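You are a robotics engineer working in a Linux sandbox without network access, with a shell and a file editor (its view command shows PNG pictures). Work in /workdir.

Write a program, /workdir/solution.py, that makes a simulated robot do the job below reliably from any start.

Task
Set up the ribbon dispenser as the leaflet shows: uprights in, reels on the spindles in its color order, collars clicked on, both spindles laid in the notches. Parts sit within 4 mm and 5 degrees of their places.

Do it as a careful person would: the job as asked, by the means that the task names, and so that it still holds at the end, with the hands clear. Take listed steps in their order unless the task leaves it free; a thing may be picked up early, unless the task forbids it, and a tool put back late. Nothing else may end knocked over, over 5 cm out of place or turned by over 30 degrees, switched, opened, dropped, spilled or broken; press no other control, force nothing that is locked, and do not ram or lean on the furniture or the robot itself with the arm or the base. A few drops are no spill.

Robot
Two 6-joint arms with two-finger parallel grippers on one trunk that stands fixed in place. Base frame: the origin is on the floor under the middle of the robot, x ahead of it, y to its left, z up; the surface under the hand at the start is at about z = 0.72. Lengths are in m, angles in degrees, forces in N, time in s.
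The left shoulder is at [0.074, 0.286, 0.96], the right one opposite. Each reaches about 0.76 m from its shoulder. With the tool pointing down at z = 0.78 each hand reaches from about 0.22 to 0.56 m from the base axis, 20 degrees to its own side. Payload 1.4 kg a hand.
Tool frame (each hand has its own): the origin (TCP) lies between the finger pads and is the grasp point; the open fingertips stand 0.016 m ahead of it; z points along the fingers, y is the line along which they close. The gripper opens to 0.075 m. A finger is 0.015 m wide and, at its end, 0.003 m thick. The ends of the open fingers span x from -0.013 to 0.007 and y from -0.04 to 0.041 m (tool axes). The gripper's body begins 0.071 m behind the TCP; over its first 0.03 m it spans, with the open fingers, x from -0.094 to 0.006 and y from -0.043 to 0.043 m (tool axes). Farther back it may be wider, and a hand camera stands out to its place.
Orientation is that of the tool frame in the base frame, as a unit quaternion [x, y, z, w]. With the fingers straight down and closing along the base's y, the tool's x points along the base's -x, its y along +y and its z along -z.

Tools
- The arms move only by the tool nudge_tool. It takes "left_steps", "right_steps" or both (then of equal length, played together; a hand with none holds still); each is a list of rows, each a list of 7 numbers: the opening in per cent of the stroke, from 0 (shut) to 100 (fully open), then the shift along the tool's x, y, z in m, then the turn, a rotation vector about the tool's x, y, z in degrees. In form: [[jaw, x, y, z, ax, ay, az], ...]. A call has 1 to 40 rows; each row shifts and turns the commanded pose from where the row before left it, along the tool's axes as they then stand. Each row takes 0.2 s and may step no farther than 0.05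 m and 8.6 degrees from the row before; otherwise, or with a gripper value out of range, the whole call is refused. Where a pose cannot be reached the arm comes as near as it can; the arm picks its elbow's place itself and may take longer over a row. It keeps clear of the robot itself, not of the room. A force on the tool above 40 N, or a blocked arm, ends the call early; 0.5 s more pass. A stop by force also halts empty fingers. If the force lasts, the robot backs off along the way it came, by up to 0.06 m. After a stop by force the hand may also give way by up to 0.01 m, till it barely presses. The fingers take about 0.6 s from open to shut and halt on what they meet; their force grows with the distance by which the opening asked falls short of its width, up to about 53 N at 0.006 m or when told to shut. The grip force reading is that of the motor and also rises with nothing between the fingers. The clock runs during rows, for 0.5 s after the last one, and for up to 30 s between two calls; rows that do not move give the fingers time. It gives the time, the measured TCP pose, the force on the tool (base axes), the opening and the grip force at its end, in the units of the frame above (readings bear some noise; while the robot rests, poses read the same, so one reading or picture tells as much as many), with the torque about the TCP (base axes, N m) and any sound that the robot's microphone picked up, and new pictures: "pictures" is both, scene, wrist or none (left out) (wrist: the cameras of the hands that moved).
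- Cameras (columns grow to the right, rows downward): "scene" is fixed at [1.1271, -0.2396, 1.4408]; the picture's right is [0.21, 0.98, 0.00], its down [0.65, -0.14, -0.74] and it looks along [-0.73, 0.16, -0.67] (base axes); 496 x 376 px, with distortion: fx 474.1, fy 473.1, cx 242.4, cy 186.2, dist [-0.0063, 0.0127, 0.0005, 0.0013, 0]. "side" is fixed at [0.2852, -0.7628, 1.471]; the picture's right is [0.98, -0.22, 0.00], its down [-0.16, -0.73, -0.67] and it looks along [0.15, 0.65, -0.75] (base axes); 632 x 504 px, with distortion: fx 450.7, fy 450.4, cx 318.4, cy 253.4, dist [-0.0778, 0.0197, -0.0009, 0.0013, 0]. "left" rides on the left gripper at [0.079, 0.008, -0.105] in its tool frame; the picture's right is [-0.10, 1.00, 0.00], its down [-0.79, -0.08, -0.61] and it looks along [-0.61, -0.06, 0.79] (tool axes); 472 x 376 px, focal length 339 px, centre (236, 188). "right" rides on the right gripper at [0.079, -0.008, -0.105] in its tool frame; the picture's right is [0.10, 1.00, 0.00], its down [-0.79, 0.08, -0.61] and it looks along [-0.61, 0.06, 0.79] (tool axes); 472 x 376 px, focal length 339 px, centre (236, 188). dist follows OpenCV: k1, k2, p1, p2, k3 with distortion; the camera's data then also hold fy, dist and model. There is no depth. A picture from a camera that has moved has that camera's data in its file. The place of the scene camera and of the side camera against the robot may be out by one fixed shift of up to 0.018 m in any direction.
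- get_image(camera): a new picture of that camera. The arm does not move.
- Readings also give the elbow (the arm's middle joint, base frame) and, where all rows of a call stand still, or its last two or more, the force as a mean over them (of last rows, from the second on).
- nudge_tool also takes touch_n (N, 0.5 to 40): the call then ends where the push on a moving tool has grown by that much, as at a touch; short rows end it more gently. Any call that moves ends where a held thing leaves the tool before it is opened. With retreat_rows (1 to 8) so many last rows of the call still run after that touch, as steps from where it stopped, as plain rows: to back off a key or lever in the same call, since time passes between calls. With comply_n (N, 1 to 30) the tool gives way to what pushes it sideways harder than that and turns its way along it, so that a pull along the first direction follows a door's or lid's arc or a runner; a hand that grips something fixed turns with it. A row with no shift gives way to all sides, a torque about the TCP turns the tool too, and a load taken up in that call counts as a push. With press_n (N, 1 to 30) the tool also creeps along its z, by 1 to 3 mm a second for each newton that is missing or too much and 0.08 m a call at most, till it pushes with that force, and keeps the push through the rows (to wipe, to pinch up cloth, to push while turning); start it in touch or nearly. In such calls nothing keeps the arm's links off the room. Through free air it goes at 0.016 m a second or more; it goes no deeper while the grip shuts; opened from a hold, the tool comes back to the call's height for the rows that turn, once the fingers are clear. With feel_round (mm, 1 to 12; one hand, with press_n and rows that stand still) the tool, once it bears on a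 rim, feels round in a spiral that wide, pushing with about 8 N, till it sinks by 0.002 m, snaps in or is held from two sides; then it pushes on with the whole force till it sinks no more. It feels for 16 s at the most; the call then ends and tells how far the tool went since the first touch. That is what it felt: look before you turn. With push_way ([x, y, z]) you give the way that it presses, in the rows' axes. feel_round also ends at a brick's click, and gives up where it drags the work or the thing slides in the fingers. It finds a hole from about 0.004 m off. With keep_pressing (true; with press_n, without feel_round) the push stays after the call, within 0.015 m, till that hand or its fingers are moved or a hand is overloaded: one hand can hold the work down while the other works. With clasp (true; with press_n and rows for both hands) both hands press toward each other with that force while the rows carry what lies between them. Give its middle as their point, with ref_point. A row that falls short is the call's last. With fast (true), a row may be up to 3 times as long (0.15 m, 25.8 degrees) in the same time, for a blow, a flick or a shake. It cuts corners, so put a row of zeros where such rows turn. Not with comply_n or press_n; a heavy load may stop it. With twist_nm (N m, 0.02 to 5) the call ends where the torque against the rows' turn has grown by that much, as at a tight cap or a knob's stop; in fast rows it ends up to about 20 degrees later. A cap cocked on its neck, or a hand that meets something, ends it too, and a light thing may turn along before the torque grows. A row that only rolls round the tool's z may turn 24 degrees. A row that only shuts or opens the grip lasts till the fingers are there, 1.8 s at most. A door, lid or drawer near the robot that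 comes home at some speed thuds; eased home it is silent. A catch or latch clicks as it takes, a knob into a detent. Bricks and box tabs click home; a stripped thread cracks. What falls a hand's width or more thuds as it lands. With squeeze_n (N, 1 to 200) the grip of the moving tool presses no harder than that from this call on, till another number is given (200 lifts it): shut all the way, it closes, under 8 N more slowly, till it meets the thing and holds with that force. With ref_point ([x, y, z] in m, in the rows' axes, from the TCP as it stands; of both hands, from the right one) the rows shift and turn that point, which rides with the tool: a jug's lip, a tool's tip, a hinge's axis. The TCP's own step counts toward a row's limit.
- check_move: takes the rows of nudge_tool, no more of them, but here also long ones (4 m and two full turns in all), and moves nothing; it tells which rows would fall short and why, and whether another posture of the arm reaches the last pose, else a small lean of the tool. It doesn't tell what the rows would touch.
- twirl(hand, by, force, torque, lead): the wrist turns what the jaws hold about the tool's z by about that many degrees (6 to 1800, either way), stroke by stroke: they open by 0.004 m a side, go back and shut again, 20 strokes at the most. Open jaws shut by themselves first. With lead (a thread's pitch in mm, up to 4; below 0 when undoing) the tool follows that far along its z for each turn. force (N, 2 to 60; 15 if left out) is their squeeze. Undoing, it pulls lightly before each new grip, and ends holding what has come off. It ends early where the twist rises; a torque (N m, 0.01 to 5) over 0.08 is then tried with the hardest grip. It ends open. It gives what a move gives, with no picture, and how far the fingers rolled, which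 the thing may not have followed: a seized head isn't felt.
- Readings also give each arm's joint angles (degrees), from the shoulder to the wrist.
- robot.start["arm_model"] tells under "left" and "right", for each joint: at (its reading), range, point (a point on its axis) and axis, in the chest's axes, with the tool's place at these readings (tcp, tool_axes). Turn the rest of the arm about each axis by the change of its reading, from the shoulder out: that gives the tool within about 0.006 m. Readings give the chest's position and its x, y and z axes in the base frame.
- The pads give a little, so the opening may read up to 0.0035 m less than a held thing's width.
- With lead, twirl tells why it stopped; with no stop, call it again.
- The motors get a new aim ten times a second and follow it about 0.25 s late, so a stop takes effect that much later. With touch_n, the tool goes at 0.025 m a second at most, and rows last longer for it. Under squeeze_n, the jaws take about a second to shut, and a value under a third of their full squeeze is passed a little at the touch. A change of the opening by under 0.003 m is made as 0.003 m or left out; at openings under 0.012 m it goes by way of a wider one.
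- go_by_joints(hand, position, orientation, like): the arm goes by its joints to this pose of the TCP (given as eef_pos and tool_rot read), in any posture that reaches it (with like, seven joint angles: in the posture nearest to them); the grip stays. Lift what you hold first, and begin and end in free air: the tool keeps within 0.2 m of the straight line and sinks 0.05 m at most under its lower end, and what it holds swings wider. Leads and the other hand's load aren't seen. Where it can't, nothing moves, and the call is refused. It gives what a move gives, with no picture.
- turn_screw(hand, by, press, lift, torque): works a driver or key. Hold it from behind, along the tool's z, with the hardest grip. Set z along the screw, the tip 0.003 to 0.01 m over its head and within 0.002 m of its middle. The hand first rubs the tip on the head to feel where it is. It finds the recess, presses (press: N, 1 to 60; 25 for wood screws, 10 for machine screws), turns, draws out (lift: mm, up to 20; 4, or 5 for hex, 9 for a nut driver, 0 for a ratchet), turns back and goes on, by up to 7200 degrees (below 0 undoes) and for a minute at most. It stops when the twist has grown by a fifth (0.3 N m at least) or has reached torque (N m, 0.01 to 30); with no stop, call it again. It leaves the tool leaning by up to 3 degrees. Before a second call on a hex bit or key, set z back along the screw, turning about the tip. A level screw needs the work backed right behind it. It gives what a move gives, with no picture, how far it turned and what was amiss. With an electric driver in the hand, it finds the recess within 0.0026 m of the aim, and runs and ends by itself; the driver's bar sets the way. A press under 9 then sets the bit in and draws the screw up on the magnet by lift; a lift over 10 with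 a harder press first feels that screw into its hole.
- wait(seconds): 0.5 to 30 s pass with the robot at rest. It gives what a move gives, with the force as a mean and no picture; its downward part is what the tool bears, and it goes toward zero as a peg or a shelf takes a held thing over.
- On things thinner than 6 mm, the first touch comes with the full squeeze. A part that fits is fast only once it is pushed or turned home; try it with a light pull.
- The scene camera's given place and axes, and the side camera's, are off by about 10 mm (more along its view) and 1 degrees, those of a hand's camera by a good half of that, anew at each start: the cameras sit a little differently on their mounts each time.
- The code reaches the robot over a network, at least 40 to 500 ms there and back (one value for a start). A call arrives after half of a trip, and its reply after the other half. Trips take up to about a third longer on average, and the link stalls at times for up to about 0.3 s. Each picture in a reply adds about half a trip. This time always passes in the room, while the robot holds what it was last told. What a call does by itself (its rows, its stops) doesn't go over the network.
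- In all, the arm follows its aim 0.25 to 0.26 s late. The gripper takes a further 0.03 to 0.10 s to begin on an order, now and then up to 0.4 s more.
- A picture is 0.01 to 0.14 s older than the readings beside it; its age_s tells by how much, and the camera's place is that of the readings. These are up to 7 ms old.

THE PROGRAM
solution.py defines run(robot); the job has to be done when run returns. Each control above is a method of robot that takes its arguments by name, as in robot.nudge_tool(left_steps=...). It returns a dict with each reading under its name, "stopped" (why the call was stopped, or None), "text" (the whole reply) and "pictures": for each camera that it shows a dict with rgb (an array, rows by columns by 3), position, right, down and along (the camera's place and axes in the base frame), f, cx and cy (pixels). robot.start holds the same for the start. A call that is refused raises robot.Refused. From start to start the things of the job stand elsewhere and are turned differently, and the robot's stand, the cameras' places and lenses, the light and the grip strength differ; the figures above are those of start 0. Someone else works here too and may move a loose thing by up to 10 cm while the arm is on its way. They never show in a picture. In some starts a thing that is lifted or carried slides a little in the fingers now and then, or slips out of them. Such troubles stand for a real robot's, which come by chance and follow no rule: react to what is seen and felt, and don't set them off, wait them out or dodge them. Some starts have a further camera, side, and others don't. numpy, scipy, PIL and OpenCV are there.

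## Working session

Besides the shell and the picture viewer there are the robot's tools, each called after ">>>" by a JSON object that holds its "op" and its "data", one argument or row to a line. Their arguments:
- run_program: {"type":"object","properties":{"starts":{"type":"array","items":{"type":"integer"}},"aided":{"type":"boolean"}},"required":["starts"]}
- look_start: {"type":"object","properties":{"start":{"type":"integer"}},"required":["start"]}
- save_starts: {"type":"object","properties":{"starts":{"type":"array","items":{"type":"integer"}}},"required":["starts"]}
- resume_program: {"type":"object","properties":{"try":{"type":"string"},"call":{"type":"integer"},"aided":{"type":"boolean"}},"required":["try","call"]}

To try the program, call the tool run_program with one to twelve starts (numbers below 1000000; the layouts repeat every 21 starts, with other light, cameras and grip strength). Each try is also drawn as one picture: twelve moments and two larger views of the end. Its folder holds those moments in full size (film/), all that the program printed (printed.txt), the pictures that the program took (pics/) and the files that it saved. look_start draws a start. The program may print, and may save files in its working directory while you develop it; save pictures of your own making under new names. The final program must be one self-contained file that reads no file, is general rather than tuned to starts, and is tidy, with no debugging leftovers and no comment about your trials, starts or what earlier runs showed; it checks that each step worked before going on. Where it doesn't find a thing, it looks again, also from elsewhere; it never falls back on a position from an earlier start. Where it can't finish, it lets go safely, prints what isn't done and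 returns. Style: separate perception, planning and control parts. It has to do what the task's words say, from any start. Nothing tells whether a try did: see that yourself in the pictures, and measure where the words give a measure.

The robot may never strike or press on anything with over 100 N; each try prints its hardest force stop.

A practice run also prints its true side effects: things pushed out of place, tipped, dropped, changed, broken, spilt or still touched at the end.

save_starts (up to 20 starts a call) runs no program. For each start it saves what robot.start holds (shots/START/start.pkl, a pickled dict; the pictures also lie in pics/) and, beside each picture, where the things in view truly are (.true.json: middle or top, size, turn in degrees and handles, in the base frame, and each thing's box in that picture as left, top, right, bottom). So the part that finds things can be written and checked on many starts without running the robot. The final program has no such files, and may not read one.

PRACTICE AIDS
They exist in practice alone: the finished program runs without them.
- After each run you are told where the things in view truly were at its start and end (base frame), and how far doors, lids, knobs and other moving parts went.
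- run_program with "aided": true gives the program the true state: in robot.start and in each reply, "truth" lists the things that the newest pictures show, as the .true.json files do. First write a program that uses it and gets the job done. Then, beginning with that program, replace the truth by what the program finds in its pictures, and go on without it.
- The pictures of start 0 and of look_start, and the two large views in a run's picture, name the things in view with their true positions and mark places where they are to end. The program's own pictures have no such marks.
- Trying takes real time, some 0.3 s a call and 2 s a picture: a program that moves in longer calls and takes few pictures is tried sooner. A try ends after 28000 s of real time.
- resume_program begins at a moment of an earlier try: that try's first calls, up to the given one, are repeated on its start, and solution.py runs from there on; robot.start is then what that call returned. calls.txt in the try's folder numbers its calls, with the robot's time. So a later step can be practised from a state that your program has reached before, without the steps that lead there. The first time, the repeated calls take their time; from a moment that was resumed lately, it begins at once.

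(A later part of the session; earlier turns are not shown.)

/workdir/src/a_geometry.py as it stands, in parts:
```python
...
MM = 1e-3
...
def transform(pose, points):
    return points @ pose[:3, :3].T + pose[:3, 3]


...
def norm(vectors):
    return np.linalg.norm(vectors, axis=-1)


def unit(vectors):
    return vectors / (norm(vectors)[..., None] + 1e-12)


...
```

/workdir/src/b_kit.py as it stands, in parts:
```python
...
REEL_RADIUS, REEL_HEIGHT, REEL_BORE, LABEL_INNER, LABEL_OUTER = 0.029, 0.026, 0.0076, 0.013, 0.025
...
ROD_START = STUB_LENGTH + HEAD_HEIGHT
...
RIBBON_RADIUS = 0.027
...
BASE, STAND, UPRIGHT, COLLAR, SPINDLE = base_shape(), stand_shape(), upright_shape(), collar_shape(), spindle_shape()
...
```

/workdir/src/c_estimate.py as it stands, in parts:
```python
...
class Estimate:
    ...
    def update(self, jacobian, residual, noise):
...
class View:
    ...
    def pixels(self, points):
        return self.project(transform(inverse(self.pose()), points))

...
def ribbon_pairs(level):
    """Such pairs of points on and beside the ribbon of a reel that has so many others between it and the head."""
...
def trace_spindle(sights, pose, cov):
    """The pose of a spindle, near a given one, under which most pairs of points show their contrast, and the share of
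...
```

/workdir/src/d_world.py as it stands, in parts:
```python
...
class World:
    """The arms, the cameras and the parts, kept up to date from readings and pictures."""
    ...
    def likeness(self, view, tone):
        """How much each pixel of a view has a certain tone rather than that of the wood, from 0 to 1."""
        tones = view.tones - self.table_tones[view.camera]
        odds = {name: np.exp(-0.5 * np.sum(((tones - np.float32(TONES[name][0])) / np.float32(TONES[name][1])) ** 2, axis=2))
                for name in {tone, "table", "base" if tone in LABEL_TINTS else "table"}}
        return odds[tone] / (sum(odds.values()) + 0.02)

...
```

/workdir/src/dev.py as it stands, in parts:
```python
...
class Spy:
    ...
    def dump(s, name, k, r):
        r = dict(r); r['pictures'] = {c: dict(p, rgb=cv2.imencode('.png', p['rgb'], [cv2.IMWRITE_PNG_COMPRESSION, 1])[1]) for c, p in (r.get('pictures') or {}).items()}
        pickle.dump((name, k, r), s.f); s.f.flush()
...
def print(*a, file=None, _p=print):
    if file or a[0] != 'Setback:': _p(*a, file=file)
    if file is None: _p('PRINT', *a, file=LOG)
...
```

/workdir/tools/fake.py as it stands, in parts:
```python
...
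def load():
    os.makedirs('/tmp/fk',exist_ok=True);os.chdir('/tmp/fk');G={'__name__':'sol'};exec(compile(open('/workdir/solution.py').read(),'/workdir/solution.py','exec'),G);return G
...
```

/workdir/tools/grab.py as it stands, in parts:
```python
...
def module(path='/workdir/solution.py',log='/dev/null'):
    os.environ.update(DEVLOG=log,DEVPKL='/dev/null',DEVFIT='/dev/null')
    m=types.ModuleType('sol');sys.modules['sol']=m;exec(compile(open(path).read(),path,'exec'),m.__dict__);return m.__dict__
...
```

```bash
cd /workdir && cat src/f_plan.py
```

```text
# ======================================================================================================================
# Planning
# ======================================================================================================================

TRAVEL_ROOM, TRUNK_ROOM = 0.02, 6 * MM
GRASP_GAP = 8.5 * MM
GOOD_ENOUGH = -0.6
PARKED = np.array([-25, -12, 88, 72, 90, 0]) * DEG
# Postures from which the two hand cameras together see all of the table that the arms reach.
SURVEY = np.array([[-45, -20, 115, 80, 50, 70], [-10, 5, 85, 80, 70, 90], [30, 25, 60, 75, 50, 100],
                   [65, 5, 80, 80, 130, -35], [40, 35, 50, 50, 120, -100], [40, -35, 130, 65, 135, -100],
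                   [-20, -10, 95, 70, 95, -100]]) * DEG
SEARCH_POINTS = np.array([[x, y, TABLE] for y in np.linspace(-0.5, 0.5, 6) for x in (0.28, 0.48, 0.68)])
# About how far the hand moves for a radian of each joint.
JOINT_LEVERS = np.array([0.4, 0.4, 0.35, 0.22, 0.17, 0.09])


class Clearance:
    """Tells how much room an arm has in given postures. The other arm stands where it is, and also takes the tool poses
    `ahead`; alone, the arm holds nothing and the other one is parked."""

    def __init__(self, world, arm, opening, ignored=(), alone=False, ahead=()):
        self.model, self.room, self.zero_errors = arm.model, world.room, arm.zero_errors()
        balls = arm.model.balls(opening)
        on_tool, fingers = balls[:, 0] == 6, (balls[:, 0] == 6) & (balls[:, 3] > -0.03)
        balls[:, 4] += np.where(on_tool, np.where(fingers, 0, 2 * MM), 8 * MM)
        held = [thing for thing in world.things if thing.rests_on(arm)]
        for thing in () if alone else held:
            skin = transform(inverse(arm.pose()) @ thing.pose(), thing.shape.skin[::1 + len(held) // 4])
            balls = np.r_[balls, np.c_[np.full(len(skin), 6), skin, np.full(len(skin), 2 * MM)]]
        self.balls = balls
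        self.own_pairs = ((balls[:, 0] == 6) & ((balls[:, 4] > 0.02) | (np.arange(len(balls)) % 12 == 0)),
                          (balls[:, 0] <= 1) | ((balls[:, 0] == 2) & (balls[:, 3] < 0.7 * FOREARM)))
        self.table_bonus = np.where(np.pad(fingers, (0, len(balls) - len(fingers))), 4 * MM, 0)
        self.bodies = [(thing.middle(), thing.shape.radius, thing.solids()) for thing in world.things
                       if thing not in held and thing not in ignored]
        other = world.other(arm)
        other_balls = other.model.balls(other.stance.opening)
        other_balls = np.r_[other_balls[other_balls[:, 4] > 0.02], other_balls[other_balls[:, 4] <= 0.02][::3]]
        postures = [PARKED if alone else other.stance.posture] + [other.reading_for(tool) for tool in ahead]
        self.other = (np.concatenate([place_balls(other.true_frames(posture, 0.0)[0], other_balls) for posture in postures]),
                      np.tile(other_balls[:, 4] + 0.012, len(postures)))

    def __call__(self, postures):
        parts = [self.measure(postures[first:first + 200]) for first in range(0, len(postures), 200)]
        return np.concatenate(parts + [np.zeros(0)])

    def measure(self, postures):
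        centres, radii = place_balls(self.model.frames(postures), self.balls), self.balls[:, 4]
        distances = np.minimum(self.room.distance(centres), centres[..., 2] - TABLE + self.table_bonus)
        # The robot keeps its arms off its trunk by what their motors read, not by where they truly are.
        as_read = place_balls(self.model.frames(postures - self.zero_errors), self.balls)
        distances = np.minimum(distances, trunk_distance(as_read) - TRUNK_ROOM)
        reach = radii + TRAVEL_ROOM + 5 * MM
        for middle, radius, solids in self.bodies:
            near = cdist(centres.reshape(-1, 3), [middle]).reshape(distances.shape) < radius + reach
            beyond = centres[near] @ solids[..., :3].reshape(-1, 3).T + solids[..., 3].ravel()
            distances[near] = np.minimum(distances[near], beyond.reshape(-1, *solids.shape[:2]).max(2).min(1))
        other, other_radii = self.other
        near = np.all((centres > other.min(axis=0) - 0.13) & (centres < other.max(axis=0) + 0.13), axis=-1)
        distances[near] = np.minimum(distances[near], (cdist(centres[near], other) - other_radii).min(axis=1))
        tool, links = self.own_pairs
        own = norm(centres[:, tool][:, :, None] - centres[:, links][:, None]).min(axis=(1, 2)) - 0.06
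        return np.minimum(np.minimum((distances - radii)[:, self.balls[:, 0] >= 2].min(axis=1), own), TRAVEL_ROOM + 5 * MM)


class Goal:
    """Where a part is to go: a pose on a parent or in the room.

    The part's point `lead` meets the parent when it is `entry` above its place, where it has to be within `tolerance`;
    swaying to and fro by `sway`, it has found its way in when it has sunk by `started`. It is then pressed home with
    `force`, or is left to `slide` that far down to its seat, where it keeps the given `play`. To let go, the fingers open
    by `gap` a side. The grasp is best if pitched by `pitch`. A part that `snaps` takes a firm push at the end.
    """

    def __init__(self, parent, local, entry=0.01, lead=0 * Z, tolerance=0.8 * MM, started=4.5 * MM, force=0,
                 gap=GRASP_GAP, slide=0.0, play=spread(0.2, 0.2), pitch=None, snaps=False, sway=0 * Z):
        self.parent, self.local, self.entry, self.lead, self.tolerance = parent, local, entry, lead, tolerance
        self.started, self.force, self.gap, self.play, self.pitch = started, force, gap, play, pitch
        self.seat, self.snaps, self.sway = local @ shift(-slide * Z), snaps, sway

    def pose(self):
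        return self.parent.pose() @ self.local if self.parent else self.local

    def height_of(self, thing):
        return transform(thing.pose(), self.lead)[2] - transform(self.pose(), self.lead)[2]

    def holds(self, thing):
        """Whether a part has been seen to sit in this goal."""
        middle = shift(thing.shape.middle)
        offset = twist_between(self.seat @ middle, thing.local @ middle)
        return (thing.known() and thing.confirmed and thing.parent is self.parent
                and np.all(np.abs(offset[:5]) < (spread(2, 2.5) + 1.5 * self.play)[:5]))

    def liking(self, grasps):
        pitches = np.arctan2(grasps[:, 0, 2], -grasps[:, 2, 2])[:, None]
        return 0.0 if self.pitch is None else -((pitches - self.pitch) / (60 * DEG)) ** 2


def slot_goal(base, end):
    local = shift([end * SLOT_OFFSET, 0, BASE_HEIGHT - TENON_HEIGHT]) @ turn(Z, np.pi / 2)
    return Goal(base, local, TENON_HEIGHT, force=14, play=spread([0.4, 0.3, 0.4], [0.6, 0.3, 0.3]), pitch=0.0)


def stand_goal(stand):
    return Goal(stand, IN_STAND, STUB_LENGTH, tolerance=1.2 * MM, started=6.5 * MM, force=3, play=spread(0.3, 0.15))


def rod_goal(spindle, level):
    """A reel's place on a standing spindle, over so many others. The hand takes it down till it has not far to fall."""
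    seat = ROD_START + level * REEL_HEIGHT
    lowest = np.clip(SPINDLE_LENGTH - 0.07, seat + 3 * MM, seat + 0.062)
    return Goal(spindle, shift(lowest * Z), SPINDLE_LENGTH - lowest, tolerance=2 * MM, started=6.5 * MM,
                slide=lowest - seat, play=spread([1.7, 1.7, 0.7], 0.3), pitch=35 * DEG)


def collar_goal(spindle):
    return Goal(spindle, shift(ROD_END * Z), SPINDLE_LENGTH - ROD_END, tolerance=1 * MM, started=6 * MM,
                force=4, play=spread([0.3, 0.3, 1.0], 0.5), pitch=15 * DEG, snaps=True)


def notch_goal(base, row):
    """A spindle's place in the notches on one side (row) of the base's long axis, with its head toward the base's -x."""
    middle = (STUB_LENGTH + ROD_END + COLLAR_HEIGHT) / 2 - 1.3 * MM
    floor = BASE_HEIGHT - TENON_HEIGHT + UPRIGHT_HEIGHT - NOTCH_DEPTH
    local = shift([0, row * NOTCH_OFFSET, floor + PIN_RADIUS]) @ turn(Y, np.pi / 2) @ shift(-middle * Z)
    return Goal(base, local, 0.033, middle * Z, started=0.027, force=4, play=spread([1.2, 1.2, 1.5], 0.4),
                gap=4 * MM, sway=5 * MM * Z)


def free_seats(world, thing):
    """The goals that a part of this kind could sit in, and that no other part has taken."""
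    base, kind = world.all("base")[0], thing.shape.kind
    standing = [spindle for spindle in world.all("spindle") if spindle.parent in world.all("stand")]
    if is_full(thing):
        goals = [notch_goal(base, row) for row in (1, -1)] + [stand_goal(stand) for stand in world.all("stand")]
    else:
        goals = {"upright": [slot_goal(base, end) for end in (1, -1)],
                 "spindle": [stand_goal(stand) for stand in world.all("stand")],
                 "reel": [rod_goal(spindle, len(world.on(spindle))) for spindle in standing],
                 "collar": [collar_goal(spindle) for spindle in standing]}.get(kind, [])
    return [goal for goal in goals if goal.parent.known()
            and all(norm(other.local[:3, 3] - goal.seat[:3, 3]) > 0.015 for other in world.on(goal.parent))]


def way_out(tools, distance):
    """Tool poses drawn back from a grasp: along the fingers and upward."""
    return shift(unit(0.6 * Z - tools[..., :3, 2]) * distance) @ tools


def leeway(arm, postures):
    return np.minimum(arm.model.leeway(postures), arm.model.leeway(postures - arm.zero_errors()))


def rate(arm, clearance, stations, strict):
    """How well an arm can take each tool pose of stations[0] and those that go with it; minus infinity if not at all.
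    Unless strict, the margins may be used up."""
    least_spare, least_room = (0.0, 1.5 * MM) if strict else (-3.5 * DEG, -2 * MM)
    postures = np.array([arm.model.solve(tools) for tools in stations])
    spare = leeway(arm, postures).min(axis=0)
    room = np.where(spare > least_spare, 1.0, -1.0)
    for station in postures:
        left = room > least_room
        room[left] = np.minimum(room[left], clearance(station[left]))
    twisted = np.sum(((np.nan_to_num(postures[0][..., 4:]) - [np.pi / 2, 0]) / [70 * DEG, 150 * DEG]) ** 2, axis=-1)
    score = -(1 - np.minimum(spare / (18 * DEG), 1)) ** 2 - 2 * (1 - np.minimum(room / (6 * MM), 1)) ** 2 - 0.3 * twisted
    return np.where(room > least_room, score, -np.inf)


def rate_grasps(world, arm, thing, goal, grip, grasps=None, strict=True):
    """Scores of holding a part at a goal, to take it from there or to put it there, by grasp and symmetry."""
    tools = goal.pose() @ thing.shape.symmetries @ (grip.grasps if grasps is None else grasps)[:, None]
    load = [other for other in world.things if other.rests_on(thing)]
    clearance = Clearance(world, arm, grip.opening(goal.gap), load, alone=True)
    stations = [tools, way_out(tools, 0.03), way_out(tools, 0.06), shift((goal.entry + 0.02) * Z) @ tools]
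    return rate(arm, clearance, stations, strict) - grip.drawback / 2


def rate_holds(world, thing, goal=None):
    """The scores of all grasps of a part at a goal, or where it is, by arm and grip."""
    goal = goal or Goal(None, thing.pose(), entry=0.02)
    return {(arm, grip): rate_grasps(world, arm, thing, goal, grip) for arm in world.arms for grip in thing.grips}


def best_of(holds):
    return max(scores.max() for scores in holds.values())


class Move:
    """One carry of a part: by which arm, in which grip and grasp, turned by which symmetry, and to which goal."""

    def __init__(self, thing=None, goal=None, arm=None, grip=None, scores=np.full((1, 1), -np.inf)):
        self.thing, self.goal, self.arm, self.grip, self.score = thing, goal, arm, grip, scores.max()
        if self:
            grasp, symmetry = np.unravel_index(scores.argmax(), scores.shape)
            self.grasp, self.symmetry = grip.grasps[grasp], thing.shape.symmetries[symmetry]

    def __bool__(self):
        return bool(np.isfinite(self.score))

    def __gt__(self, other):
        return self.score > other.score

    def tool(self):
        """The tool's pose as it takes hold."""
        return self.thing.pose() @ self.symmetry @ self.grasp


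def best_carry(world, thing, holds, goal):
    """The best carry between a goal and the place whose holds have been rated."""
    best = Move()
    for (arm, grip), scores in holds.items():
        usable, ends = scores.max(axis=1) > best.score, np.full((len(scores), 1), -np.inf)
        if usable.any():
            ends[usable, 0] = rate_grasps(world, arm, thing, goal, grip, grip.grasps[usable]).max(axis=1)
            best = max(best, Move(thing, goal, arm, grip, scores + ends))
    return best


def plan_carry(world, thing, goal, failures):
    """The next carry that brings a part toward a goal: straight there, or to a stopover where it is grasped anew.
    After failures, the choice is varied."""
    dice = np.random.default_rng(failures)
    starts = {key: scores - dice.random((len(scores), 1)) * 0.3 * max(failures - 1, 0)
              for key, scores in rate_holds(world, thing).items()}

    def liked(holds):
        return {(arm, grip): scores + goal.liking(grip.grasps) for (arm, grip), scores in holds.items()}

    best = best_carry(world, thing, liked(starts), goal)
    if best.score > GOOD_ENOUGH or best_of(starts) == -np.inf:
        return best
    ends = liked(rate_holds(world, thing, goal))
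    for stopover in stopovers(world, thing):
        if best.score >= best_of(starts) + best_of(ends) + GOOD_ENOUGH - 0.15:
            break
        first = best_carry(world, thing, starts, stopover)
        if first.score + GOOD_ENOUGH > best.score:
            first.score += best_carry(world, thing, ends, stopover).score + GOOD_ENOUGH
            best = max(best, first)
    return best


def plan_fetch(world, thing):
    """A carry of a part to a free place where it is easy to reach."""
    starts, best = rate_holds(world, thing), Move()
    for place in free_places(world, thing):
        if best.score >= best_of(starts) + GOOD_ENOUGH:
            break
        if norm(place.pose()[:2, 3] - thing.pose()[:2, 3]) > 0.1:
            best = max(best, best_carry(world, thing, starts, place))
    return best


def plan_drag(world, disc):
    """A straight slide over the table that brings a reel or a collar to where it can be grasped."""
    hook, room, best = hook_grip(disc.shape), table_room(world, disc), Move()
    starts = {arm: rate_grasps(world, arm, disc, Goal(None, disc.pose()), hook) for arm in world.arms}
    for way in SPINS[:, :3, 0]:
        for distance in np.arange(0.015, 0.16, 0.015):
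            goal = Goal(None, shift(distance * way) @ disc.pose(), entry=0.02)
            if least_room(room, transform(goal.pose(), disc.shape.skin)) < 5 * MM or -12 * distance < best.score:
                break
            gain = best_of(rate_holds(world, disc, goal)) - 12 * distance
            for arm, scores in starts.items():
                if scores.max() + gain > best.score:
                    best = max(best, Move(disc, goal, arm, hook, scores + rate_grasps(world, arm, disc, goal, hook) + gain))
    return best


def plan_move(world, thing, goal, failures):
    """The next move that brings a part toward a goal, or (None) within easy reach. A part that cannot be grasped is
    dragged nearer, or else a loose part in front of it is taken away."""
    move = plan_carry(world, thing, goal, failures) if goal else plan_fetch(world, thing)
    if not move and thing.shape.kind in ("reel", "collar") and thing.parent is None:
        move = plan_drag(world, thing)
    shoulder = min((arm.model.root for arm in world.arms), key=lambda root: norm(root - thing.middle()))
    front = thing.middle() + 0.06 * unit((shoulder - thing.middle()) * [1, 1, 0])
    for other in sorted(world.things, key=lambda other: norm(other.middle() - front)):
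        if not move and other is not thing and lies_loose(other) and norm(other.middle() - front) < 0.14:
            move = plan_fetch(world, other)
    if not move:
        raise Failure(f"the {thing.name} cannot be brought to its place")
    return move


def hard_to_reach(world):
    """The loose parts that no hand could grasp well once the uprights stand in the base, the nearest first."""
    future = copy.deepcopy(world)
    for upright, end in zip(future.all("upright"), (1, -1)):
        goal = slot_goal(future.all("base")[0], end)
        upright.place(goal.seat, goal.play, goal.parent)
    return sorted((thing for thing, later in zip(world.kit, future.kit)
                   if lies_loose(thing) and best_of(rate_holds(future, later)) < 2 * GOOD_ENOUGH),
                  key=lambda thing: thing.middle()[0])


def table_room(world, ignored):
    """For each cell of the table, how far it is from the nearest part and from where the table is not bare."""
    cells = world.room.floor
    room = ndimage.distance_transform_edt(world.room.bare) * Room.CELL
    for thing in world.things:
        if not thing.rests_on(ignored):
            solids = thing.solids()
            level = np.dstack([cells[..., :2], np.full(cells.shape[:2], thing.middle()[2]), np.ones(cells.shape[:2])])
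            room = np.minimum(room, np.einsum("xyk,sfk->xysf", level, solids).max(axis=3).min(axis=2))
    return room


def least_room(room, points):
    return ndimage.map_coordinates(room, (points - Room.CORNER)[:, :2].T / Room.CELL, order=1).min()


def free_places(world, thing):
    """Free places on the table where a part can be set down, those that both arms reach well first."""
    cells, room = world.room.floor, table_room(world, thing)
    reaches = np.array([norm(cells[..., :2] - arm.model.root[:2]) for arm in world.arms])
    merit = 3 * np.minimum(room, thing.shape.radius + 0.02) - np.abs(reaches - 0.4).max(axis=0)
    merit[(room < thing.grips[0].width / 2 + 0.012) | (world.room.work_area == 0)] = -np.inf
    skin = np.concatenate([transform(inverse(thing.pose()) @ part.pose(), part.shape.skin)
                           for part in world.things if part.rests_on(thing)])
    for _ in range(14):
        point = cells[np.unravel_index(merit.argmax(), merit.shape)]
        if not np.isfinite(merit.max()):
            return
        merit[norm(cells - point) < 0.05] = -np.inf
        for yaw in degrees_from(0, 330, 30) if thing.shape is SPINDLE else [0.0]:
            pose = lying_pose(thing, point, yaw)
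            if least_room(room, transform(pose, skin)) > 0.01:
                yield Goal(None, pose)


def stopovers(world, thing):
    """Where a part can be put down for a while."""
    return free_seats(world, thing) if thing.shape is UPRIGHT else free_places(world, thing)


class Router:
    """Finds postures by which an arm gets from one end to the other and keeps some room, less near ends that have less."""

    def __init__(self, clearance, ends, room):
        self.clearance, self.ends, self.room, self.end_room = clearance, ends, room, clearance(ends) - 1.5 * MM

    def advance(self, first, second):
        """How far the arm gets on the straight way between two postures."""
        line = np.linspace(first, second, int(norm((second - first) * JOINT_LEVERS) / 0.01) + 3)
        for index in range(1, len(line), 12):
            part = line[index:index + 12]
            away = cdist(part * JOINT_LEVERS, self.ends * JOINT_LEVERS)
            free = self.clearance(part) >= np.minimum((self.end_room + self.room * away / 0.13).min(axis=1), self.room)
            if not free.all():
                return line[max(index + free.argmin() - 2, 0)]
        return second

    def grow(self, tree, target):
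        """Add a branch toward a posture to a tree, which is a list of ways from its root; returns that way."""
        way = min(tree, key=lambda way: norm((way[-1] - target) * JOINT_LEVERS))
        tree.append(way + [self.advance(way[-1], target)])
        return tree[-1]

    def shorten(self, route):
        if len(route) < 3:
            return route
        straight = (index for index in range(len(route) - 1, 1, -1) if self.advance(route[0], route[index]) is route[index])
        return route[:1] + self.shorten(route[next(straight, 1):])

    def search(self, targets):
        """Grow a tree from each end toward the targets and toward the other tree, till they meet; None if they don't."""
        trees = [[[end]] for end in self.ends]
        for target in targets:
            for side in (0, 1):
                way = self.grow(trees[side], target)
                back = self.grow(trees[1 - side], way[-1])
                if back[-1] is way[-1]:
                    route = self.shorten(way + back[-2::-1])
                    route = [posture for a, b in zip(route, route[1:]) for posture in np.linspace(a, b, 5)]
                    return self.shorten(route[::-1])[::2 * side - 1]
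        return None


def plan_route(world, arm, goal, opening):
    """Postures by which an arm gets from where it is to a goal posture, touching nothing."""
    model, clearance, dice = arm.model, Clearance(world, arm, opening), np.random.default_rng(0)
    start, rough = model.solve(arm.pose()), arm.stance.posture + arm.zero_errors()
    ends = np.array([start if norm(start - rough) < 30 * DEG else rough, goal])
    tools = model.tool(ends)
    raised = ([model.solve(shift(height * Z) @ tools) for height in (0.04, 0.09, 0.15, 0.22)]
              + [model.solve(way_out(tools, distance)) for distance in (0.04, 0.1)]
              + [ends - np.array([0, angle, 0, 0, 0, 0]) for angle in degrees_from(10, 40, 15)])
    scattered = ends[0] + dice.random((300, 6)) * (ends[1] - ends[0])
    scattered += np.linspace(5, 35, 300)[:, None] * DEG * dice.normal([0, -1, 0, 0, 0, 0], 1, (300, 6))
    targets = np.concatenate(raised + [scattered])
    frames = model.frames(targets)
    in_front = np.sum((frames[:, 4, :3, 3] - model.root) * frames[:, 0, :3, 0], axis=1) > 0.12
    targets = [goal, *targets[(leeway(arm, targets) > 0) & in_front & (frames[:, 6, 2, 3] < TABLE + 0.45)][:150]]
    for room, count in ((TRAVEL_ROOM, 40), (0.013, 80), (0.006, 150)):
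        route = Router(clearance, ends, room).search(targets[:count])
        if route:
            return route
    raise NoWay(f"the {arm.hand} arm finds no free way")


def plan_look(world, arm, point, distance, elevation, across, subjects, ahead):
    """A tool pose from which a hand's camera sees a point from about this distance and elevation, and at right angles
    to the direction `across`, clear of the other hand's poses `ahead`; None if there is none."""
    dice, count = np.random.default_rng(0), 4000
    bearing = np.arctan2(*(point - arm.model.root)[[1, 0]])
    tools = (turn(Z, bearing) @ turn(Y, dice.uniform(95, 205, count) * DEG) @ turn(X, dice.uniform(-65, 65, count) * DEG)
             @ turn(Z, dice.uniform(-110, 110, count) * DEG))
    ranges = distance * np.exp(dice.uniform(-0.1, 0.9, count))
    sights = tools[:, :3, :3] @ arm.mount[:3, :3] @ unit(np.array([0, -0.27, 1]))
    eyes = point - sights * ranges[:, None]
    tools[:, :3, 3] = eyes - tools[:, :3, :3] @ arm.mount[:3, 3]
    postures = arm.model.solve(tools)
    costs = np.abs(np.log(ranges / distance)) + ((np.arcsin(-sights[:, 2]) - elevation) / (35 * DEG)) ** 2
    costs += 2 * (sights @ across) ** 2 + 0.3 * norm((postures - arm.stance.posture) * JOINT_LEVERS)
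    order = np.argsort(np.where(leeway(arm, postures) > 5 * DEG, costs, np.inf))[:300]
    clearance = Clearance(world, arm, STROKE, ahead=ahead)
    (centres, radii), watched = Clearance(world, arm, STROKE).other, world.around(*subjects)
    for index in order[leeway(arm, postures[order]) > 5 * DEG]:
        line = np.linspace(eyes[index], point - 0.06 * sights[index], 12)
        if (clearance(postures[[index]])[0] > TRAVEL_ROOM and (cdist(line, centres) > radii).all()
                and world.room.distance(line).min() > 0
                and not hidden(eyes[index], point[None], world.screens(eyes[index], point, 0.0, watched))[0]):
            return tools[index]
    return None
```

```bash
cd /workdir && cat src/e_find.py; cat tools/t34.py tools/grab.py tools/d.sh tools/seg.sh; ls /tmp/g /tmp/w
```

```text
# ======================================================================================================================
# Perception: finding parts whose places are not known
# ======================================================================================================================

GRID_CELL = 2 * MM
GRID = np.dstack(np.meshgrid(np.arange(0.12, 0.92, GRID_CELL), np.arange(-0.64, 0.64, GRID_CELL), TABLE, indexing="ij"))


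def peaks(scores, count, spacing, least):
    """The cells of the grid with the highest scores, some way apart."""
    scores = scores.astype(np.float32)
    for _ in range(count):
        row, column = np.unravel_index(scores.argmax(), scores.shape)
        if scores[row, column] < least:
            return
        cv2.circle(scores, (int(column), int(row)), int(spacing / GRID_CELL), -1, -1)
        yield row, column


def label_colour(view, pose):
    """The name of the colour on the top of a reel with this pose in a camera's frame; None if it is not a known one."""
    colours = []
    for radii in ((0.017, 0.021), ((REEL_BORE + LABEL_INNER) / 2, (LABEL_OUTER + REEL_RADIUS) / 2)):
        points = np.concatenate([round_edge(radius, REEL_HEIGHT)[:, :3] for radius in radii])
        pixels = view.project(transform(pose, points[None]))
        if view.shows(pixels).mean() < 0.4:
            return None
        colours.append(np.median(sample(view.rgb, pixels)[view.shows(pixels)], axis=0) + 1)
    distances = {name: norm(colours[0] / colours[1] - tint) for name, tint in LABEL_TINTS.items()}
    name = min(distances, key=distances.get)
    return name if distances[name] < 0.35 else None


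def spot_reels(view):
    """The reels that lie flat in a view, even if its camera is placed only roughly: pairs of colour and fit."""
    camera, pixels = view.pose(), view.pixels(GRID + REEL_HEIGHT * Z)
    paleness = np.log(sample(view.rgb.min(axis=2), pixels) + np.float32(20))
    inside = cv2.blur(view.shows(pixels).astype(np.float32), (25, 25)) > 0.8
    radii = np.hypot(*np.indices((35, 35)) - 17) * GRID_CELL
    rings = np.digitize(radii, [REEL_BORE, LABEL_INNER, LABEL_OUTER, REEL_RADIUS])
    scores = [cv2.matchTemplate(paleness, cv2.GaussianBlur(np.float32([0, 1, label, 1, 0.1])[rings], (0, 0), 0.7),
                                cv2.TM_CCOEFF_NORMED) for label in (0, 1)]
    found = []
    for cell in peaks(np.pad(np.maximum(*scores), 17) * inside, 14, 0.045, 0.45):
        pose, cov = inverse(camera) @ shift(GRID[cell]), np.diag(spread(2, 3) ** 2)
        cov[:3, :3] += 0.04 ** 2 * np.outer(*[camera[:3, 3] - GRID[cell]] * 2)
        white = label_colour(view, pose) == "white"
        fit = EdgeFit(view, WHITE_REEL if white else REEL, pose, cov)
        colour = label_colour(view, fit.pose)
        if colour and fit.share > 0.72 and white == (colour == "white"):
            found.append((colour, fit))
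    return found


def table_tone(view):
    """The commonest warm tone where the table is."""
    pixels = view.pixels(GRID[50:-50:4, ::4])
    seen = sample(view.tones, pixels)[view.shows(pixels) & (np.abs(sample(view.warmth, pixels) - 0.37) < 0.25)]
    seen = np.r_[seen, [[4.6, 0.15, 0.2]]]
    tone = np.median(seen, axis=0)
    for _ in range(3):
        distances = norm((seen - tone) / TONES["table"][1])
        tone = np.median(seen[distances <= np.median(distances)], axis=0)
    return tone


class Overview:
    """Some well-placed views, laid over each other as if seen from above. What shows known parts is left out."""

    def __init__(self, world, views):
        self.world, self.views = world, views
        for camera in {view.camera for view in views} - set(world.table_tones):
            tones = [table_tone(view) for view in views if view.camera is camera]
            world.table_tones[camera] = np.median(tones, axis=0).astype(np.float32)

    def explained(self, view):
        """The pixels of a view that show known parts."""
        mask = np.zeros(view.rgb.shape[:2], np.uint8)
        for thing in self.world.things:
            points = transform(inverse(view.pose()) @ thing.pose(), thing.shape.fixed_edges[:, :3])
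            if angle_between(points, Z).max() < 70 * DEG:
                cv2.fillConvexPoly(mask, cv2.convexHull(view.project(points).round().astype(np.int32)), 1)
        return cv2.dilate(mask, np.ones((3, 3)))

    def map_of(self, tone, height):
        """How much each cell of a level plane has a certain tone, from 0 to 1."""
        total, weight = np.zeros(GRID.shape[:2], np.float32), 0.1
        for view in self.views:
            pixels, sights = view.pixels(GRID + height * Z), view.pose()[:3, 3] - GRID
            weights = (sights[..., 2] / norm(sights)) ** 3 * view.shows(pixels) * (1 - sample(self.explained(view), pixels))
            total += weights * sample(self.world.likeness(view, tone), pixels)
            weight += weights
        return np.float32(total / weight)

    def candidates(self, thing, level, rest, height, yaws, sigmas):
        """Placings where the outline of a part that rests on some level, in the given way, best matches its tone."""
        shape, rest, height = thing.shape, shift(level * Z) @ rest, level + height
        reach = int(shape.radius / GRID_CELL) + 7
        cells = np.dstack([*(np.indices((2 * reach + 1,) * 2) - reach) * GRID_CELL, np.ones((2 * reach + 1,) * 2 + (2,))])
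        outline = np.any([np.einsum("xyk,sfk->xysf", cells * [1, 1, z, 1], shape.solids @ inverse(rest))
                          .max(axis=3).min(axis=2) < 0 for z in height + np.arange(-4, 5, 2) * MM], axis=0)
        inward, outward = ndimage.distance_transform_edt(outline), ndimage.distance_transform_edt(~outline)
        rim, surround = outline & (inward <= 7), (outward > 1) & (outward <= 5)
        template = np.float32(rim / rim.sum() - surround / surround.sum())
        likeness = self.map_of(thing.tone, height)
        scores = np.array([cv2.filter2D(likeness, -1, cv2.warpAffine(
            template, cv2.getRotationMatrix2D((reach, reach), yaw / DEG, 1), template.shape)) for yaw in yaws])
        return [(shift(GRID[cell]) @ turn(Z, yaws[scores[:, cell[0], cell[1]].argmax()]) @ rest, sigmas, None)
                for cell in peaks(scores.max(axis=0) * self.open_table(), 5, 0.02, 0.15)]

    def rolls(self, spindle):
        """Placings of a full spindle that lies where the colours of its first and fourth reels show side by side."""
        spots = [[GRID[cell] for cell in peaks(cv2.blur(self.map_of(reel.tone, 0.045), (11, 11)), 4, 0.04, 0.2)]
                 for reel in self.world.reels_on(spindle)[::3]]
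        return [(lying_pose(spindle, first + 0.7 * (fourth - first), np.arctan2(*(fourth - first)[[1, 0]])),
                 spread([8, 5, 5], [6, 5, 0]), None)
                for first, fourth in itertools.product(*spots) if abs(norm(fourth - first) - 3 * REEL_HEIGHT) < 0.025]

    def open_table(self):
        room = self.world.room
        return room.distance(GRID) > 0.012 if room.bare.any() else True

    def evidence(self, thing):
        """The share of a part's outline that the nearest views show where it is supposed to be."""
        views = sorted(self.views, key=lambda view: norm(view.pose()[:3, 3] - thing.middle()))
        views = [view for view in views if view.shows(view.pixels(thing.middle()[None, None])).all()]
        if lies_bare(thing) or is_full(thing):
            cov = slack_about(thing, thing.pose() @ shift(SPINDLE.middle), thing.sigmas[:3] / MM, thing.sigmas[3:] / DEG)
            views = [view for view in views if view.stance][:4]
            pose, share = self.world.trace(views, thing, cov) if views else (thing.pose(), None)
            thing.correct(twist_between(thing.pose(), pose))
            return share or 0.0
        found = amount = 0.0
        for view in views:
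            if amount < 3 * len(thing.shape.skin) + 250:
                fit, _ = self.world.fit(view, thing)
                found, amount = found + fit.share * fit.amount, amount + fit.amount
        return found / (amount + 5)

    def choose(self, thing, placings):
        """Put a part where there is most evidence for it, out of placings (pose, uncertainty, parent), if there is
        enough."""
        before, best, most = (thing.local, thing.sigmas, thing.parent), None, World.LEAST_SHARE[thing.shape.kind]
        for placing in placings:
            thing.place(*placing)
            share = self.evidence(thing)
            if share > most:
                best, most = (thing.local, thing.sigmas, thing.parent), share
            if most > 0.85:
                break
        thing.place(*(best or before))
        thing.lost = best is None
        for view in self.views if best else ():
            self.world.recall(view)
            self.world.track(view, thing)
        thing.misses, thing.confirmed = 0, True
        return not thing.lost

    def find(self, thing, seats):
        """Look for a part: first in the given seats (pose, uncertainty, parent), then wherever it may lie."""
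        if self.choose(thing, seats):
            return True
        if is_full(thing):
            return self.choose(thing, self.rolls(thing))
        if thing.shape.kind == "reel":
            fits = [fit for view in self.views for colour, fit in spot_reels(view) if colour == thing.tone]
            if self.choose(thing, [(fit.view.pose() @ fit.pose, spread(4, 3), None) for fit in fits]):
                return True
        rests = [(0.0, RESTS[thing.shape.kind])]
        if thing.last_seen is not None:
            rests = [(level, ways[thing.shape.kind]) for level in (0.0, BASE_HEIGHT) for ways in (RESTS, FALLEN)
                     if thing.shape.kind in ways]
        return any(self.choose(thing, self.candidates(thing, level, *rest)) for level, rest in rests)

    def bare_table(self):
        """The cells of the table on which the hands' cameras saw nothing large but parts of the kit."""
        free = blocked = 0
        for view in self.views:
            if view.stance:
                warmth = cv2.GaussianBlur(view.warmth, (0, 0), 1.3) - self.world.table_tones[view.camera][1:].sum()
                table = (warmth > -0.11) | cv2.dilate(self.explained(view), np.ones((9, 9)))
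                patches, _ = ndimage.label(ndimage.binary_opening(table & view.open, np.ones((5, 5))))
                large = np.bincount(patches.ravel()) > 0.05 * patches.size
                table = cv2.morphologyEx(np.uint8(large[patches] & (patches > 0)), cv2.MORPH_CLOSE, np.ones((7, 7)))
                pixels = view.pixels(self.world.room.floor)
                shown, passed = view.shows(pixels), sample(table, pixels, cv2.INTER_NEAREST) > 0
                free, blocked = free + (shown & passed), blocked + (shown & ~passed)
        return ~ndimage.binary_opening(3 * free <= blocked, np.ones((5, 5)))


def calibrate(world, views):
    """From the first views of the table, find the reels, and by them the errors of the arms and the cameras."""
    for arm in world.arms:
        find_mount(arm, [view for view in views if view.camera is arm])
    sightings, accepted = [sighting for view in views for sighting in spot_reels(view)], []
    for colour, reel in world.reels.items():
        fits = [fit for name, fit in sightings if name == colour]
        if fits:
            places = np.array([(fit.view.pose() @ fit.prior)[:3, 3] for fit in fits])
            agree = cdist(places, places) < 0.06
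            group = agree[(agree @ [fit.share ** 4 * fit.amount for fit in fits]).argmax()]
            reel.place(shift(places[group].mean(axis=0)), spread([25, 25, 0.1], 0.1))
            accepted += [(reel, fit) for fit, agrees in zip(fits, group) if agrees]
    for view in views:
        world.recall(view)
        for reel, fit in accepted:
            if fit.view is view:
                world.take_fit(reel, fit)
    # The views are used once more, now that the cameras are placed well enough for finer fits.
    world.estimate.cov *= 6
    for view in views:
        world.recall(view)
        world.watch(view)
from grab import *
import glob,time
G=module();globals().update({k:v for k,v in G.items() if k not in('print','__name__')});np.set_printoptions(precision=0)
for p in sorted(glob.glob('/tmp/g/fs*.pkl')):
  o=[];t0=time.time()
  for run,n,v,cam,was,T,e,scr,cols,tt,par,slacks in pickle.load(open(p,'rb'))[1][:27]:
    v.pose=lambda:cam;w=types.SimpleNamespace(table_tones={None:tt})
    S=[(v,1.4*World.likeness(w,v,c),ribbon_pairs(i),scr) for i,c in enumerate(cols)]
    (_,u),(P,sh)=(trace_spindle(S,was,c) for c in(.2*slacks[0],slacks[-1]))
    err=lambda P:min((norm(transform(P,SPINDLE.middle)-e-t['centre']) for t in T if t['name'].endswith('spindle')))*1e3
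    o.append('%d%s %.0f/%.0f %.0f>%.0f'%(n,par[0],100*(u or 0),100*(sh or 0),err(was),err(P)))
  print(run,'%.1fs'%((time.time()-t0)/len(o)),'; '.join(o))
"""grab.py RUN FUNC N OUT: replays RUN with its own code; pickles the args of the first call of FUNC (or Class.method) at/after robot call N (N=x: first that raises)"""
from fake import *
import types
NAMED=['BASE','STAND','UPRIGHT','COLLAR','SPINDLE','REEL','WHITE_REEL','RACK']
def module(path='/workdir/solution.py',log='/dev/null'):
    os.environ.update(DEVLOG=log,DEVPKL='/dev/null',DEVFIT='/dev/null')
    m=types.ModuleType('sol');sys.modules['sol']=m;exec(compile(open(path).read(),path,'exec'),m.__dict__);return m.__dict__
def names(G):
    d={'FULL':G['FULL_SPINDLE_GRIP']}
    for n in NAMED:
        d[n]=G[n];d.update({n+'.g%d'%i:g for i,g in enumerate(G[n].grips)})
        if G[n].grips:d[n+'.g']=G[n].grips
    return d
def save(G,o,path):
    ids={id(v):k for k,v in names(G).items()}
    class P(pickle.Pickler):
        def persistent_id(s,x):return ids.get(id(x))
    P(open(path,'wb')).dump((o,G['SPY'].truth))
def restore(G,path):
    d=names(G)
    class U(pickle.Unpickler):
        def persistent_load(s,k):return d[k]
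    o,t=U(open(path,'rb')).load();G['SPY']=types.SimpleNamespace(truth=t,n=0);return o
if __name__=='__main__':
    run,func,n,out=sys.argv[1:5];G=module(run+'/solution.py');f=Fake(run,G,1e9,True)
    c,_,name=func.rpartition('.');old=getattr(G[c],name) if c else G[name]
    def g(*a,**k):
        keep=[getattr(x,'world',x) if type(x).__name__ in('Worker','Lookout','Hand') else x for x in a]
        if n!='x' and G['SPY'].n>=int(n):save(G,keep,out);print('saved at',G['SPY'].n);raise End
        try:return old(*a,**k)
        except G['Failure']:
            if n=='x':save(G,keep,out);print('saved at',G['SPY'].n);raise End
            raise
    setattr(G[c],name,g) if c else G.update({name:g})
    try:G['run'](f)
    except End:pass
python3 /workdir/tools/dg.py "$@" | sed -E 's/ (ora|yel|gre|tea|blu|red|pin|whi|pur|bla)\b/./g; s/\{The dispenser is set up. /OK/; s/is not where it was/gone/g; s/is not between fingers/nogrip/g; s/ arm finds no free way/ noway/g; s/\{A collar took[^}]*\}/noclick/g'
# seg.sh RUN A B [grep -v pattern]
awk -v a="#$2" -v b="#$3" '$1==a{p=1} $1==b{p=0} p' runs/$1/dev.txt | grep -Ev "${4:-lack}" | sed -E 's/ +/ /g; s/\[ /\[/g; s/ \]/\]/g; s/ nu / /; s/ t[0-9]+ / /; s/moved \[-?0\. -?0\. -?0\.\] 0.0d//; s/tilt0\/0//' | cut -c1-170
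/tmp/g:
fs65.pkl
fs67.pkl
fs69.pkl
fs82.pkl
nw44.pkl
nw50.pkl
nw52.pkl
nw58.pkl
nw71.pkl
tr44.pkl
tr46.pkl
tr50.pkl
tr52.pkl
tr58.pkl
tr60.pkl
tr61.pkl
tr62.pkl

/tmp/w:
0.pkl
1.pkl
10.pkl
11.pkl
12.pkl
13.pkl
14.pkl
15.pkl
16.pkl
17.pkl
18.pkl
19.pkl
2.pkl
20.pkl
3.pkl
4.pkl
6.pkl
7.pkl
8.pkl
9.pkl
```

```bash
cd /workdir/tools && cat > t35.py <<'E'
from grab import *
import glob,time
G=module();globals().update({k:v for k,v in G.items() if k not in('print','__name__')});np.set_printoptions(precision=0)
ims=[]
for p in sorted(glob.glob('/tmp/g/fs*.pkl')):
  for run,n,v,cam,was,T,e,scr,cols,tt,par,slacks in pickle.load(open(p,'rb'))[1][:27]:
    v.pose=lambda:cam;w=types.SimpleNamespace(table_tones={None:tt})
    S=[(v,1.4*World.likeness(w,v,c),ribbon_pairs(i),scr) for i,c in enumerate(cols)]
    _,u=trace_spindle(S,was,.2*slacks[0])
    if u is None or u>.5: continue
    im=v.rgb.copy();lk=np.uint8(np.max([s[1] for s in S],axis=0)/1.4*255);lk=np.dstack([lk]*3)
    for _,_,pairs,_ in S:
      a,t,al=pairs.reshape(-1,3).T[...,None];ax=was[:3,2];line=was[:3,3]+ax*al;asd=unit(np.cross(ax,line-cam[:3,3]));P=v.pixels(line+a*asd+t*np.cross(ax,asd))
      for i,q in enumerate(P):
        for m in(im,lk):cv2.circle(m,(int(q[0]),int(q[1])),1,(0,255,0) if i%2==0 else (255,0,0),-1)
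    cv2.putText(im,'%s %d %s %.2f'%(str(run)[-2:],n,par,u),(5,20),0,.7,(255,255,0),2);ims.append(np.hstack([im,lk]));print(str(run)[-2:],n,par,round(u,2),end='; ')
pickle.dump(ims,open('/tmp/g/ims.pkl','wb'))
E
python3 t35.py
```

```text
65 477 stand 0.34; 65 479 stand 0.42; 65 480 stand 0.35; 65 502 hand 0.44; 65 516 base 0.32; 65 517 base 0.15; 65 519 base 0.09; 65 520 base 0.04; 65 521 base 0.09; 65 522 base 0.32; 65 523 base 0.04; 65 524 base 0.07; 65 525 base 0.32; 65 526 base 0.05; 65 527 base 0.04; 65 547 base 0.03; 65 549 base 0.11; 65 551 base 0.1; 65 553 stand 0.4; 65 554 stand 0.49; 65 555 stand 0.38; 65 561 base 0.3; 67 495 stand 0.41; 67 497 stand 0.12; 67 498 stand 0.11; 67 517 base 0.15; 67 520 stand 0.32; 67 521 stand 0.38; 67 522 stand 0.46; 67 563 base 0.16; 67 566 base 0.21; 67 568 base 0.17; 69 567 stand 0.42; 69 569 stand 0.48; 69 570 stand 0.32; 69 606 base 0.02; 69 607 base 0.15; 69 609 base 0.23; 69 610 stand 0.35; 69 611 stand 0.26; 69 612 stand 0.34; 69 619 base 0.32; 69 633 base 0.25; 69 633 base 0.23; 69 635 base 0.23; 69 636 base 0.3; 69 637 base 0.23; 82 523 stand 0.37; 82 525 stand 0.31; 82 526 stand 0.25; 82 570 stand 0.36; 82 571 stand 0.38; 82 572 stand 0.42; 
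```

```bash
cd /workdir && python3 -c "
import pickle,numpy as np,cv2
I=pickle.load(open('/tmp/g/ims.pkl','rb'))
m=np.vstack([I[i] for i in (0,23,49)]);cv2.imwrite('v/a.jpg',m[...,::-1])"
```

```text
(no output)
```

View /workdir/v/a.jpg

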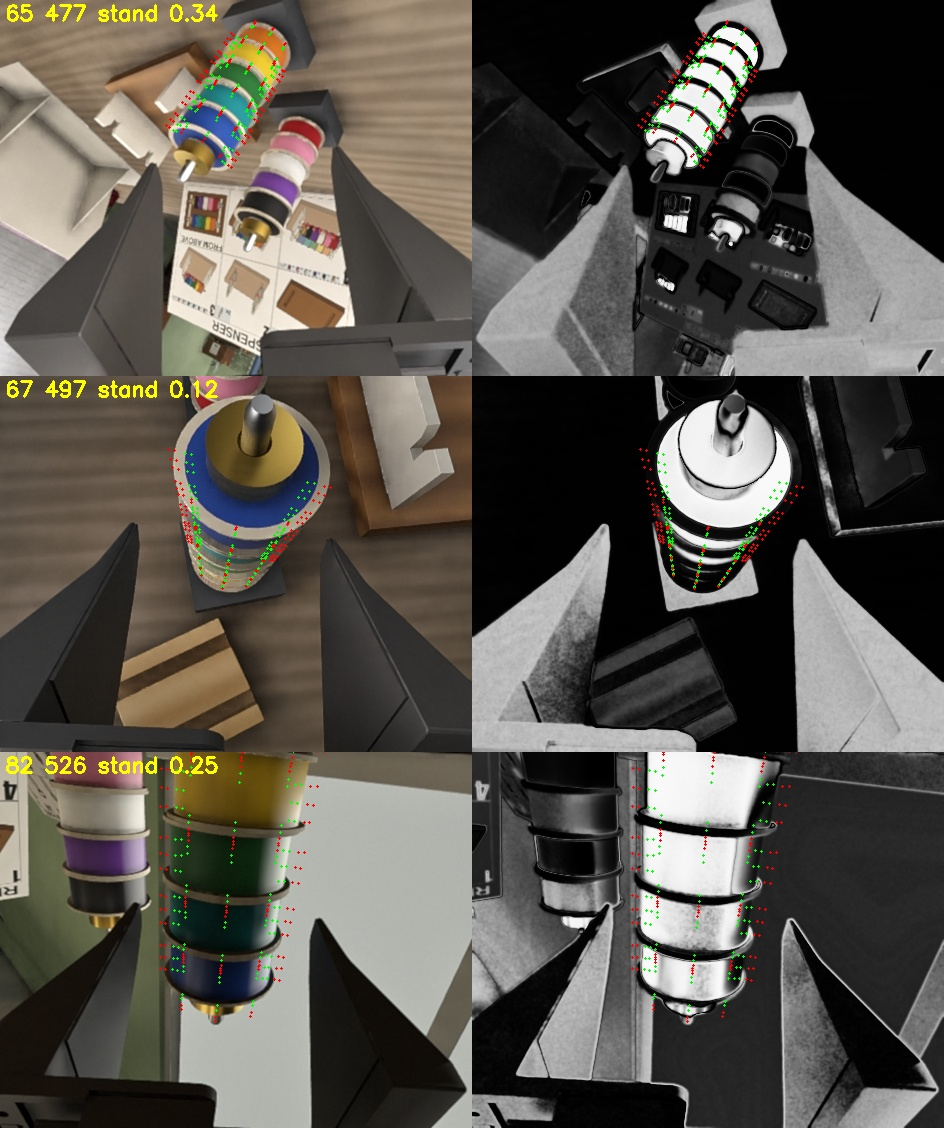

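```bash
cd /workdir/tools && cat > t36.py <<'E'
from grab import *
import glob,time,collections
G=module();globals().update({k:v for k,v in G.items() if k not in('print','__name__')});np.set_printoptions(precision=2)
def rp(level,pitch,inset,gaps):
    middle, pairs = (ROD_START + (level + 0.5) * pitch) * Z, []
    for side, gap, place in itertools.product((-1, 1), (0,1), (-1, 0, 1)):
        g=(2*MM,4.5*MM)[gap]
        pairs.append([middle + side * (RIBBON_RADIUS + way) * X + place * 7 * MM * Z for way in (-g, g)])
        r=unit(0.8 * place * X + Y)
        if gaps is None: pairs.append([middle + RIBBON_RADIUS * r + side * (REEL_HEIGHT / 2 - 2 * MM + way) * Z for way in (-g, g)])
        else: pairs.append([middle + RIBBON_RADIUS * r + side * gaps[gap]*MM * Z, middle + REEL_RADIUS * r + side * (REEL_HEIGHT / 2+inset[gap]*MM) * Z])
    return np.array(pairs)
D=[d for p in sorted(glob.glob('/tmp/g/fs*.pkl')) for d in pickle.load(open(p,'rb'))[1][:27]]
for name,a in dict(old=(.0268,0,None),p26=(.026,0,None),n26=(.026,(0,4),(7,4)),n264=(.0264,(0,4),(7,4))).items():
  R=collections.defaultdict(list)
  for run,n,v,cam,was,T,e,scr,cols,tt,par,slacks in D:
    v.pose=lambda:cam;w=types.SimpleNamespace(table_tones={None:tt})
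    if abs(unit(transform(was,SPINDLE.middle)-cam[:3,3])@was[:3,2])>.7:continue
    S=[(v,1.4*World.likeness(w,v,c),rp(i,*a),scr) for i,c in enumerate(cols)]
    (_,u),(P,sh)=(trace_spindle(S,was,c) for c in(.2*slacks[0],slacks[-1]))
    if u is None or sh is None:continue
    err=lambda P:min((norm(transform(P,SPINDLE.middle)-e-t['centre']) for t in T if t['name'].endswith('spindle')))*1e3
    R[par+('bad' if err(was)>6 else '')].append((u,sh,err(was),err(P)))
  for k,r in sorted(R.items()):r=np.array(r);print(name,k,len(r),'min',r.min(0),'med',np.median(r,0),'max',r.max(0))
E
python3 t36.py
```

```text
old base 14 min [0.6  0.62 0.47 1.4 ] med [0.76 0.8  1.56 2.64] max [0.8  0.84 2.89 3.85]
old basebad 24 min [ 0.02  0.3  16.31  5.35] med [ 0.19  0.51 18.01  8.9 ] max [ 0.32  0.69 19.22 24.01]
old hand 3 min [0.44 0.58 1.56 0.91] med [0.55 0.65 2.96 2.72] max [0.71 0.82 4.25 2.98]
old stand 22 min [0.25 0.43 0.72 2.05] med [0.37 0.61 1.59 3.95] max [0.49 0.71 2.81 9.88]
old table 8 min [0.54 0.54 0.86 0.97] med [0.65 0.65 2.78 1.19] max [0.84 0.84 3.94 2.98]
old tablebad 1 min [0.73 0.79 7.26 3.22] med [0.73 0.79 7.26 3.22] max [0.73 0.79 7.26 3.22]
p26 base 14 min [0.55 0.6  0.47 0.44] med [0.73 0.78 1.56 3.14] max [0.82 0.84 2.89 7.69]
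p26 basebad 24 min [ 0.    0.29 16.31  3.36] med [ 0.18  0.49 18.01  7.29] max [ 0.35  0.69 19.22 22.89]
p26 hand 3 min [0.54 0.62 1.56 0.05] med [0.62 0.64 2.96 2.29] max [0.67 0.8  4.25 2.64]
p26 stand 22 min [0.36 0.47 0.72 0.48] med [0.53 0.61 1.59 3.42] max [0.65 0.71 2.81 6.87]
p26 table 8 min [0.5  0.5  0.86 1.29] med [0.59 0.59 2.78 2.45] max [0.78 0.78 3.94 3.02]
p26 tablebad 1 min [0.74 0.74 7.26 3.84] med [0.74 0.74 7.26 3.84] max [0.74 0.74 7.26 3.84]
n26 base 14 min [0.6  0.67 0.47 0.45] med [0.76 0.8  1.56 2.22] max [0.83 0.85 2.89 8.  ]
n26 basebad 24 min [ 0.02  0.37 16.31  3.94] med [ 0.24  0.52 18.01  8.32] max [ 0.43  0.76 19.22 24.81]
n26 hand 3 min [0.61 0.63 1.56 0.09] med [0.62 0.67 2.96 1.16] max [0.71 0.85 4.25 3.16]
n26 stand 22 min [0.4  0.5  0.72 1.1 ] med [0.55 0.63 1.59 2.66] max [0.65 0.69 2.81 8.22]
n26 table 8 min [0.58 0.58 0.86 1.41] med [0.64 0.64 2.78 1.94] max [0.83 0.83 3.94 3.33]
n26 tablebad 1 min [0.76 0.77 7.26 3.84] med [0.76 0.77 7.26 3.84] max [0.76 0.77 7.26 3.84]
n264 base 14 min [0.63 0.68 0.47 0.61] med [0.76 0.8  1.56 2.5 ] max [0.81 0.85 2.89 4.99]
n264 basebad 24 min [ 0.03  0.38 16.31  4.47] med [ 0.25  0.53 18.01  8.65] max [ 0.42  0.74 19.22 24.15]
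n264 hand 3 min [0.57 0.63 1.56 0.49] med [0.62 0.68 2.96 1.12] max [0.73 0.85 4.25 3.42]
n264 stand 22 min [0.38 0.49 0.72 1.08] med [0.53 0.63 1.59 3.3 ] max [0.6  0.7  2.81 8.88]
n264 table 8 min [0.6  0.6  0.86 1.07] med [0.65 0.65 2.78 1.45] max [0.84 0.84 3.94 2.86]
n264 tablebad 1 min [0.74 0.77 7.26 3.13] med [0.74 0.77 7.26 3.13] max [0.74 0.77 7.26 3.13]
```

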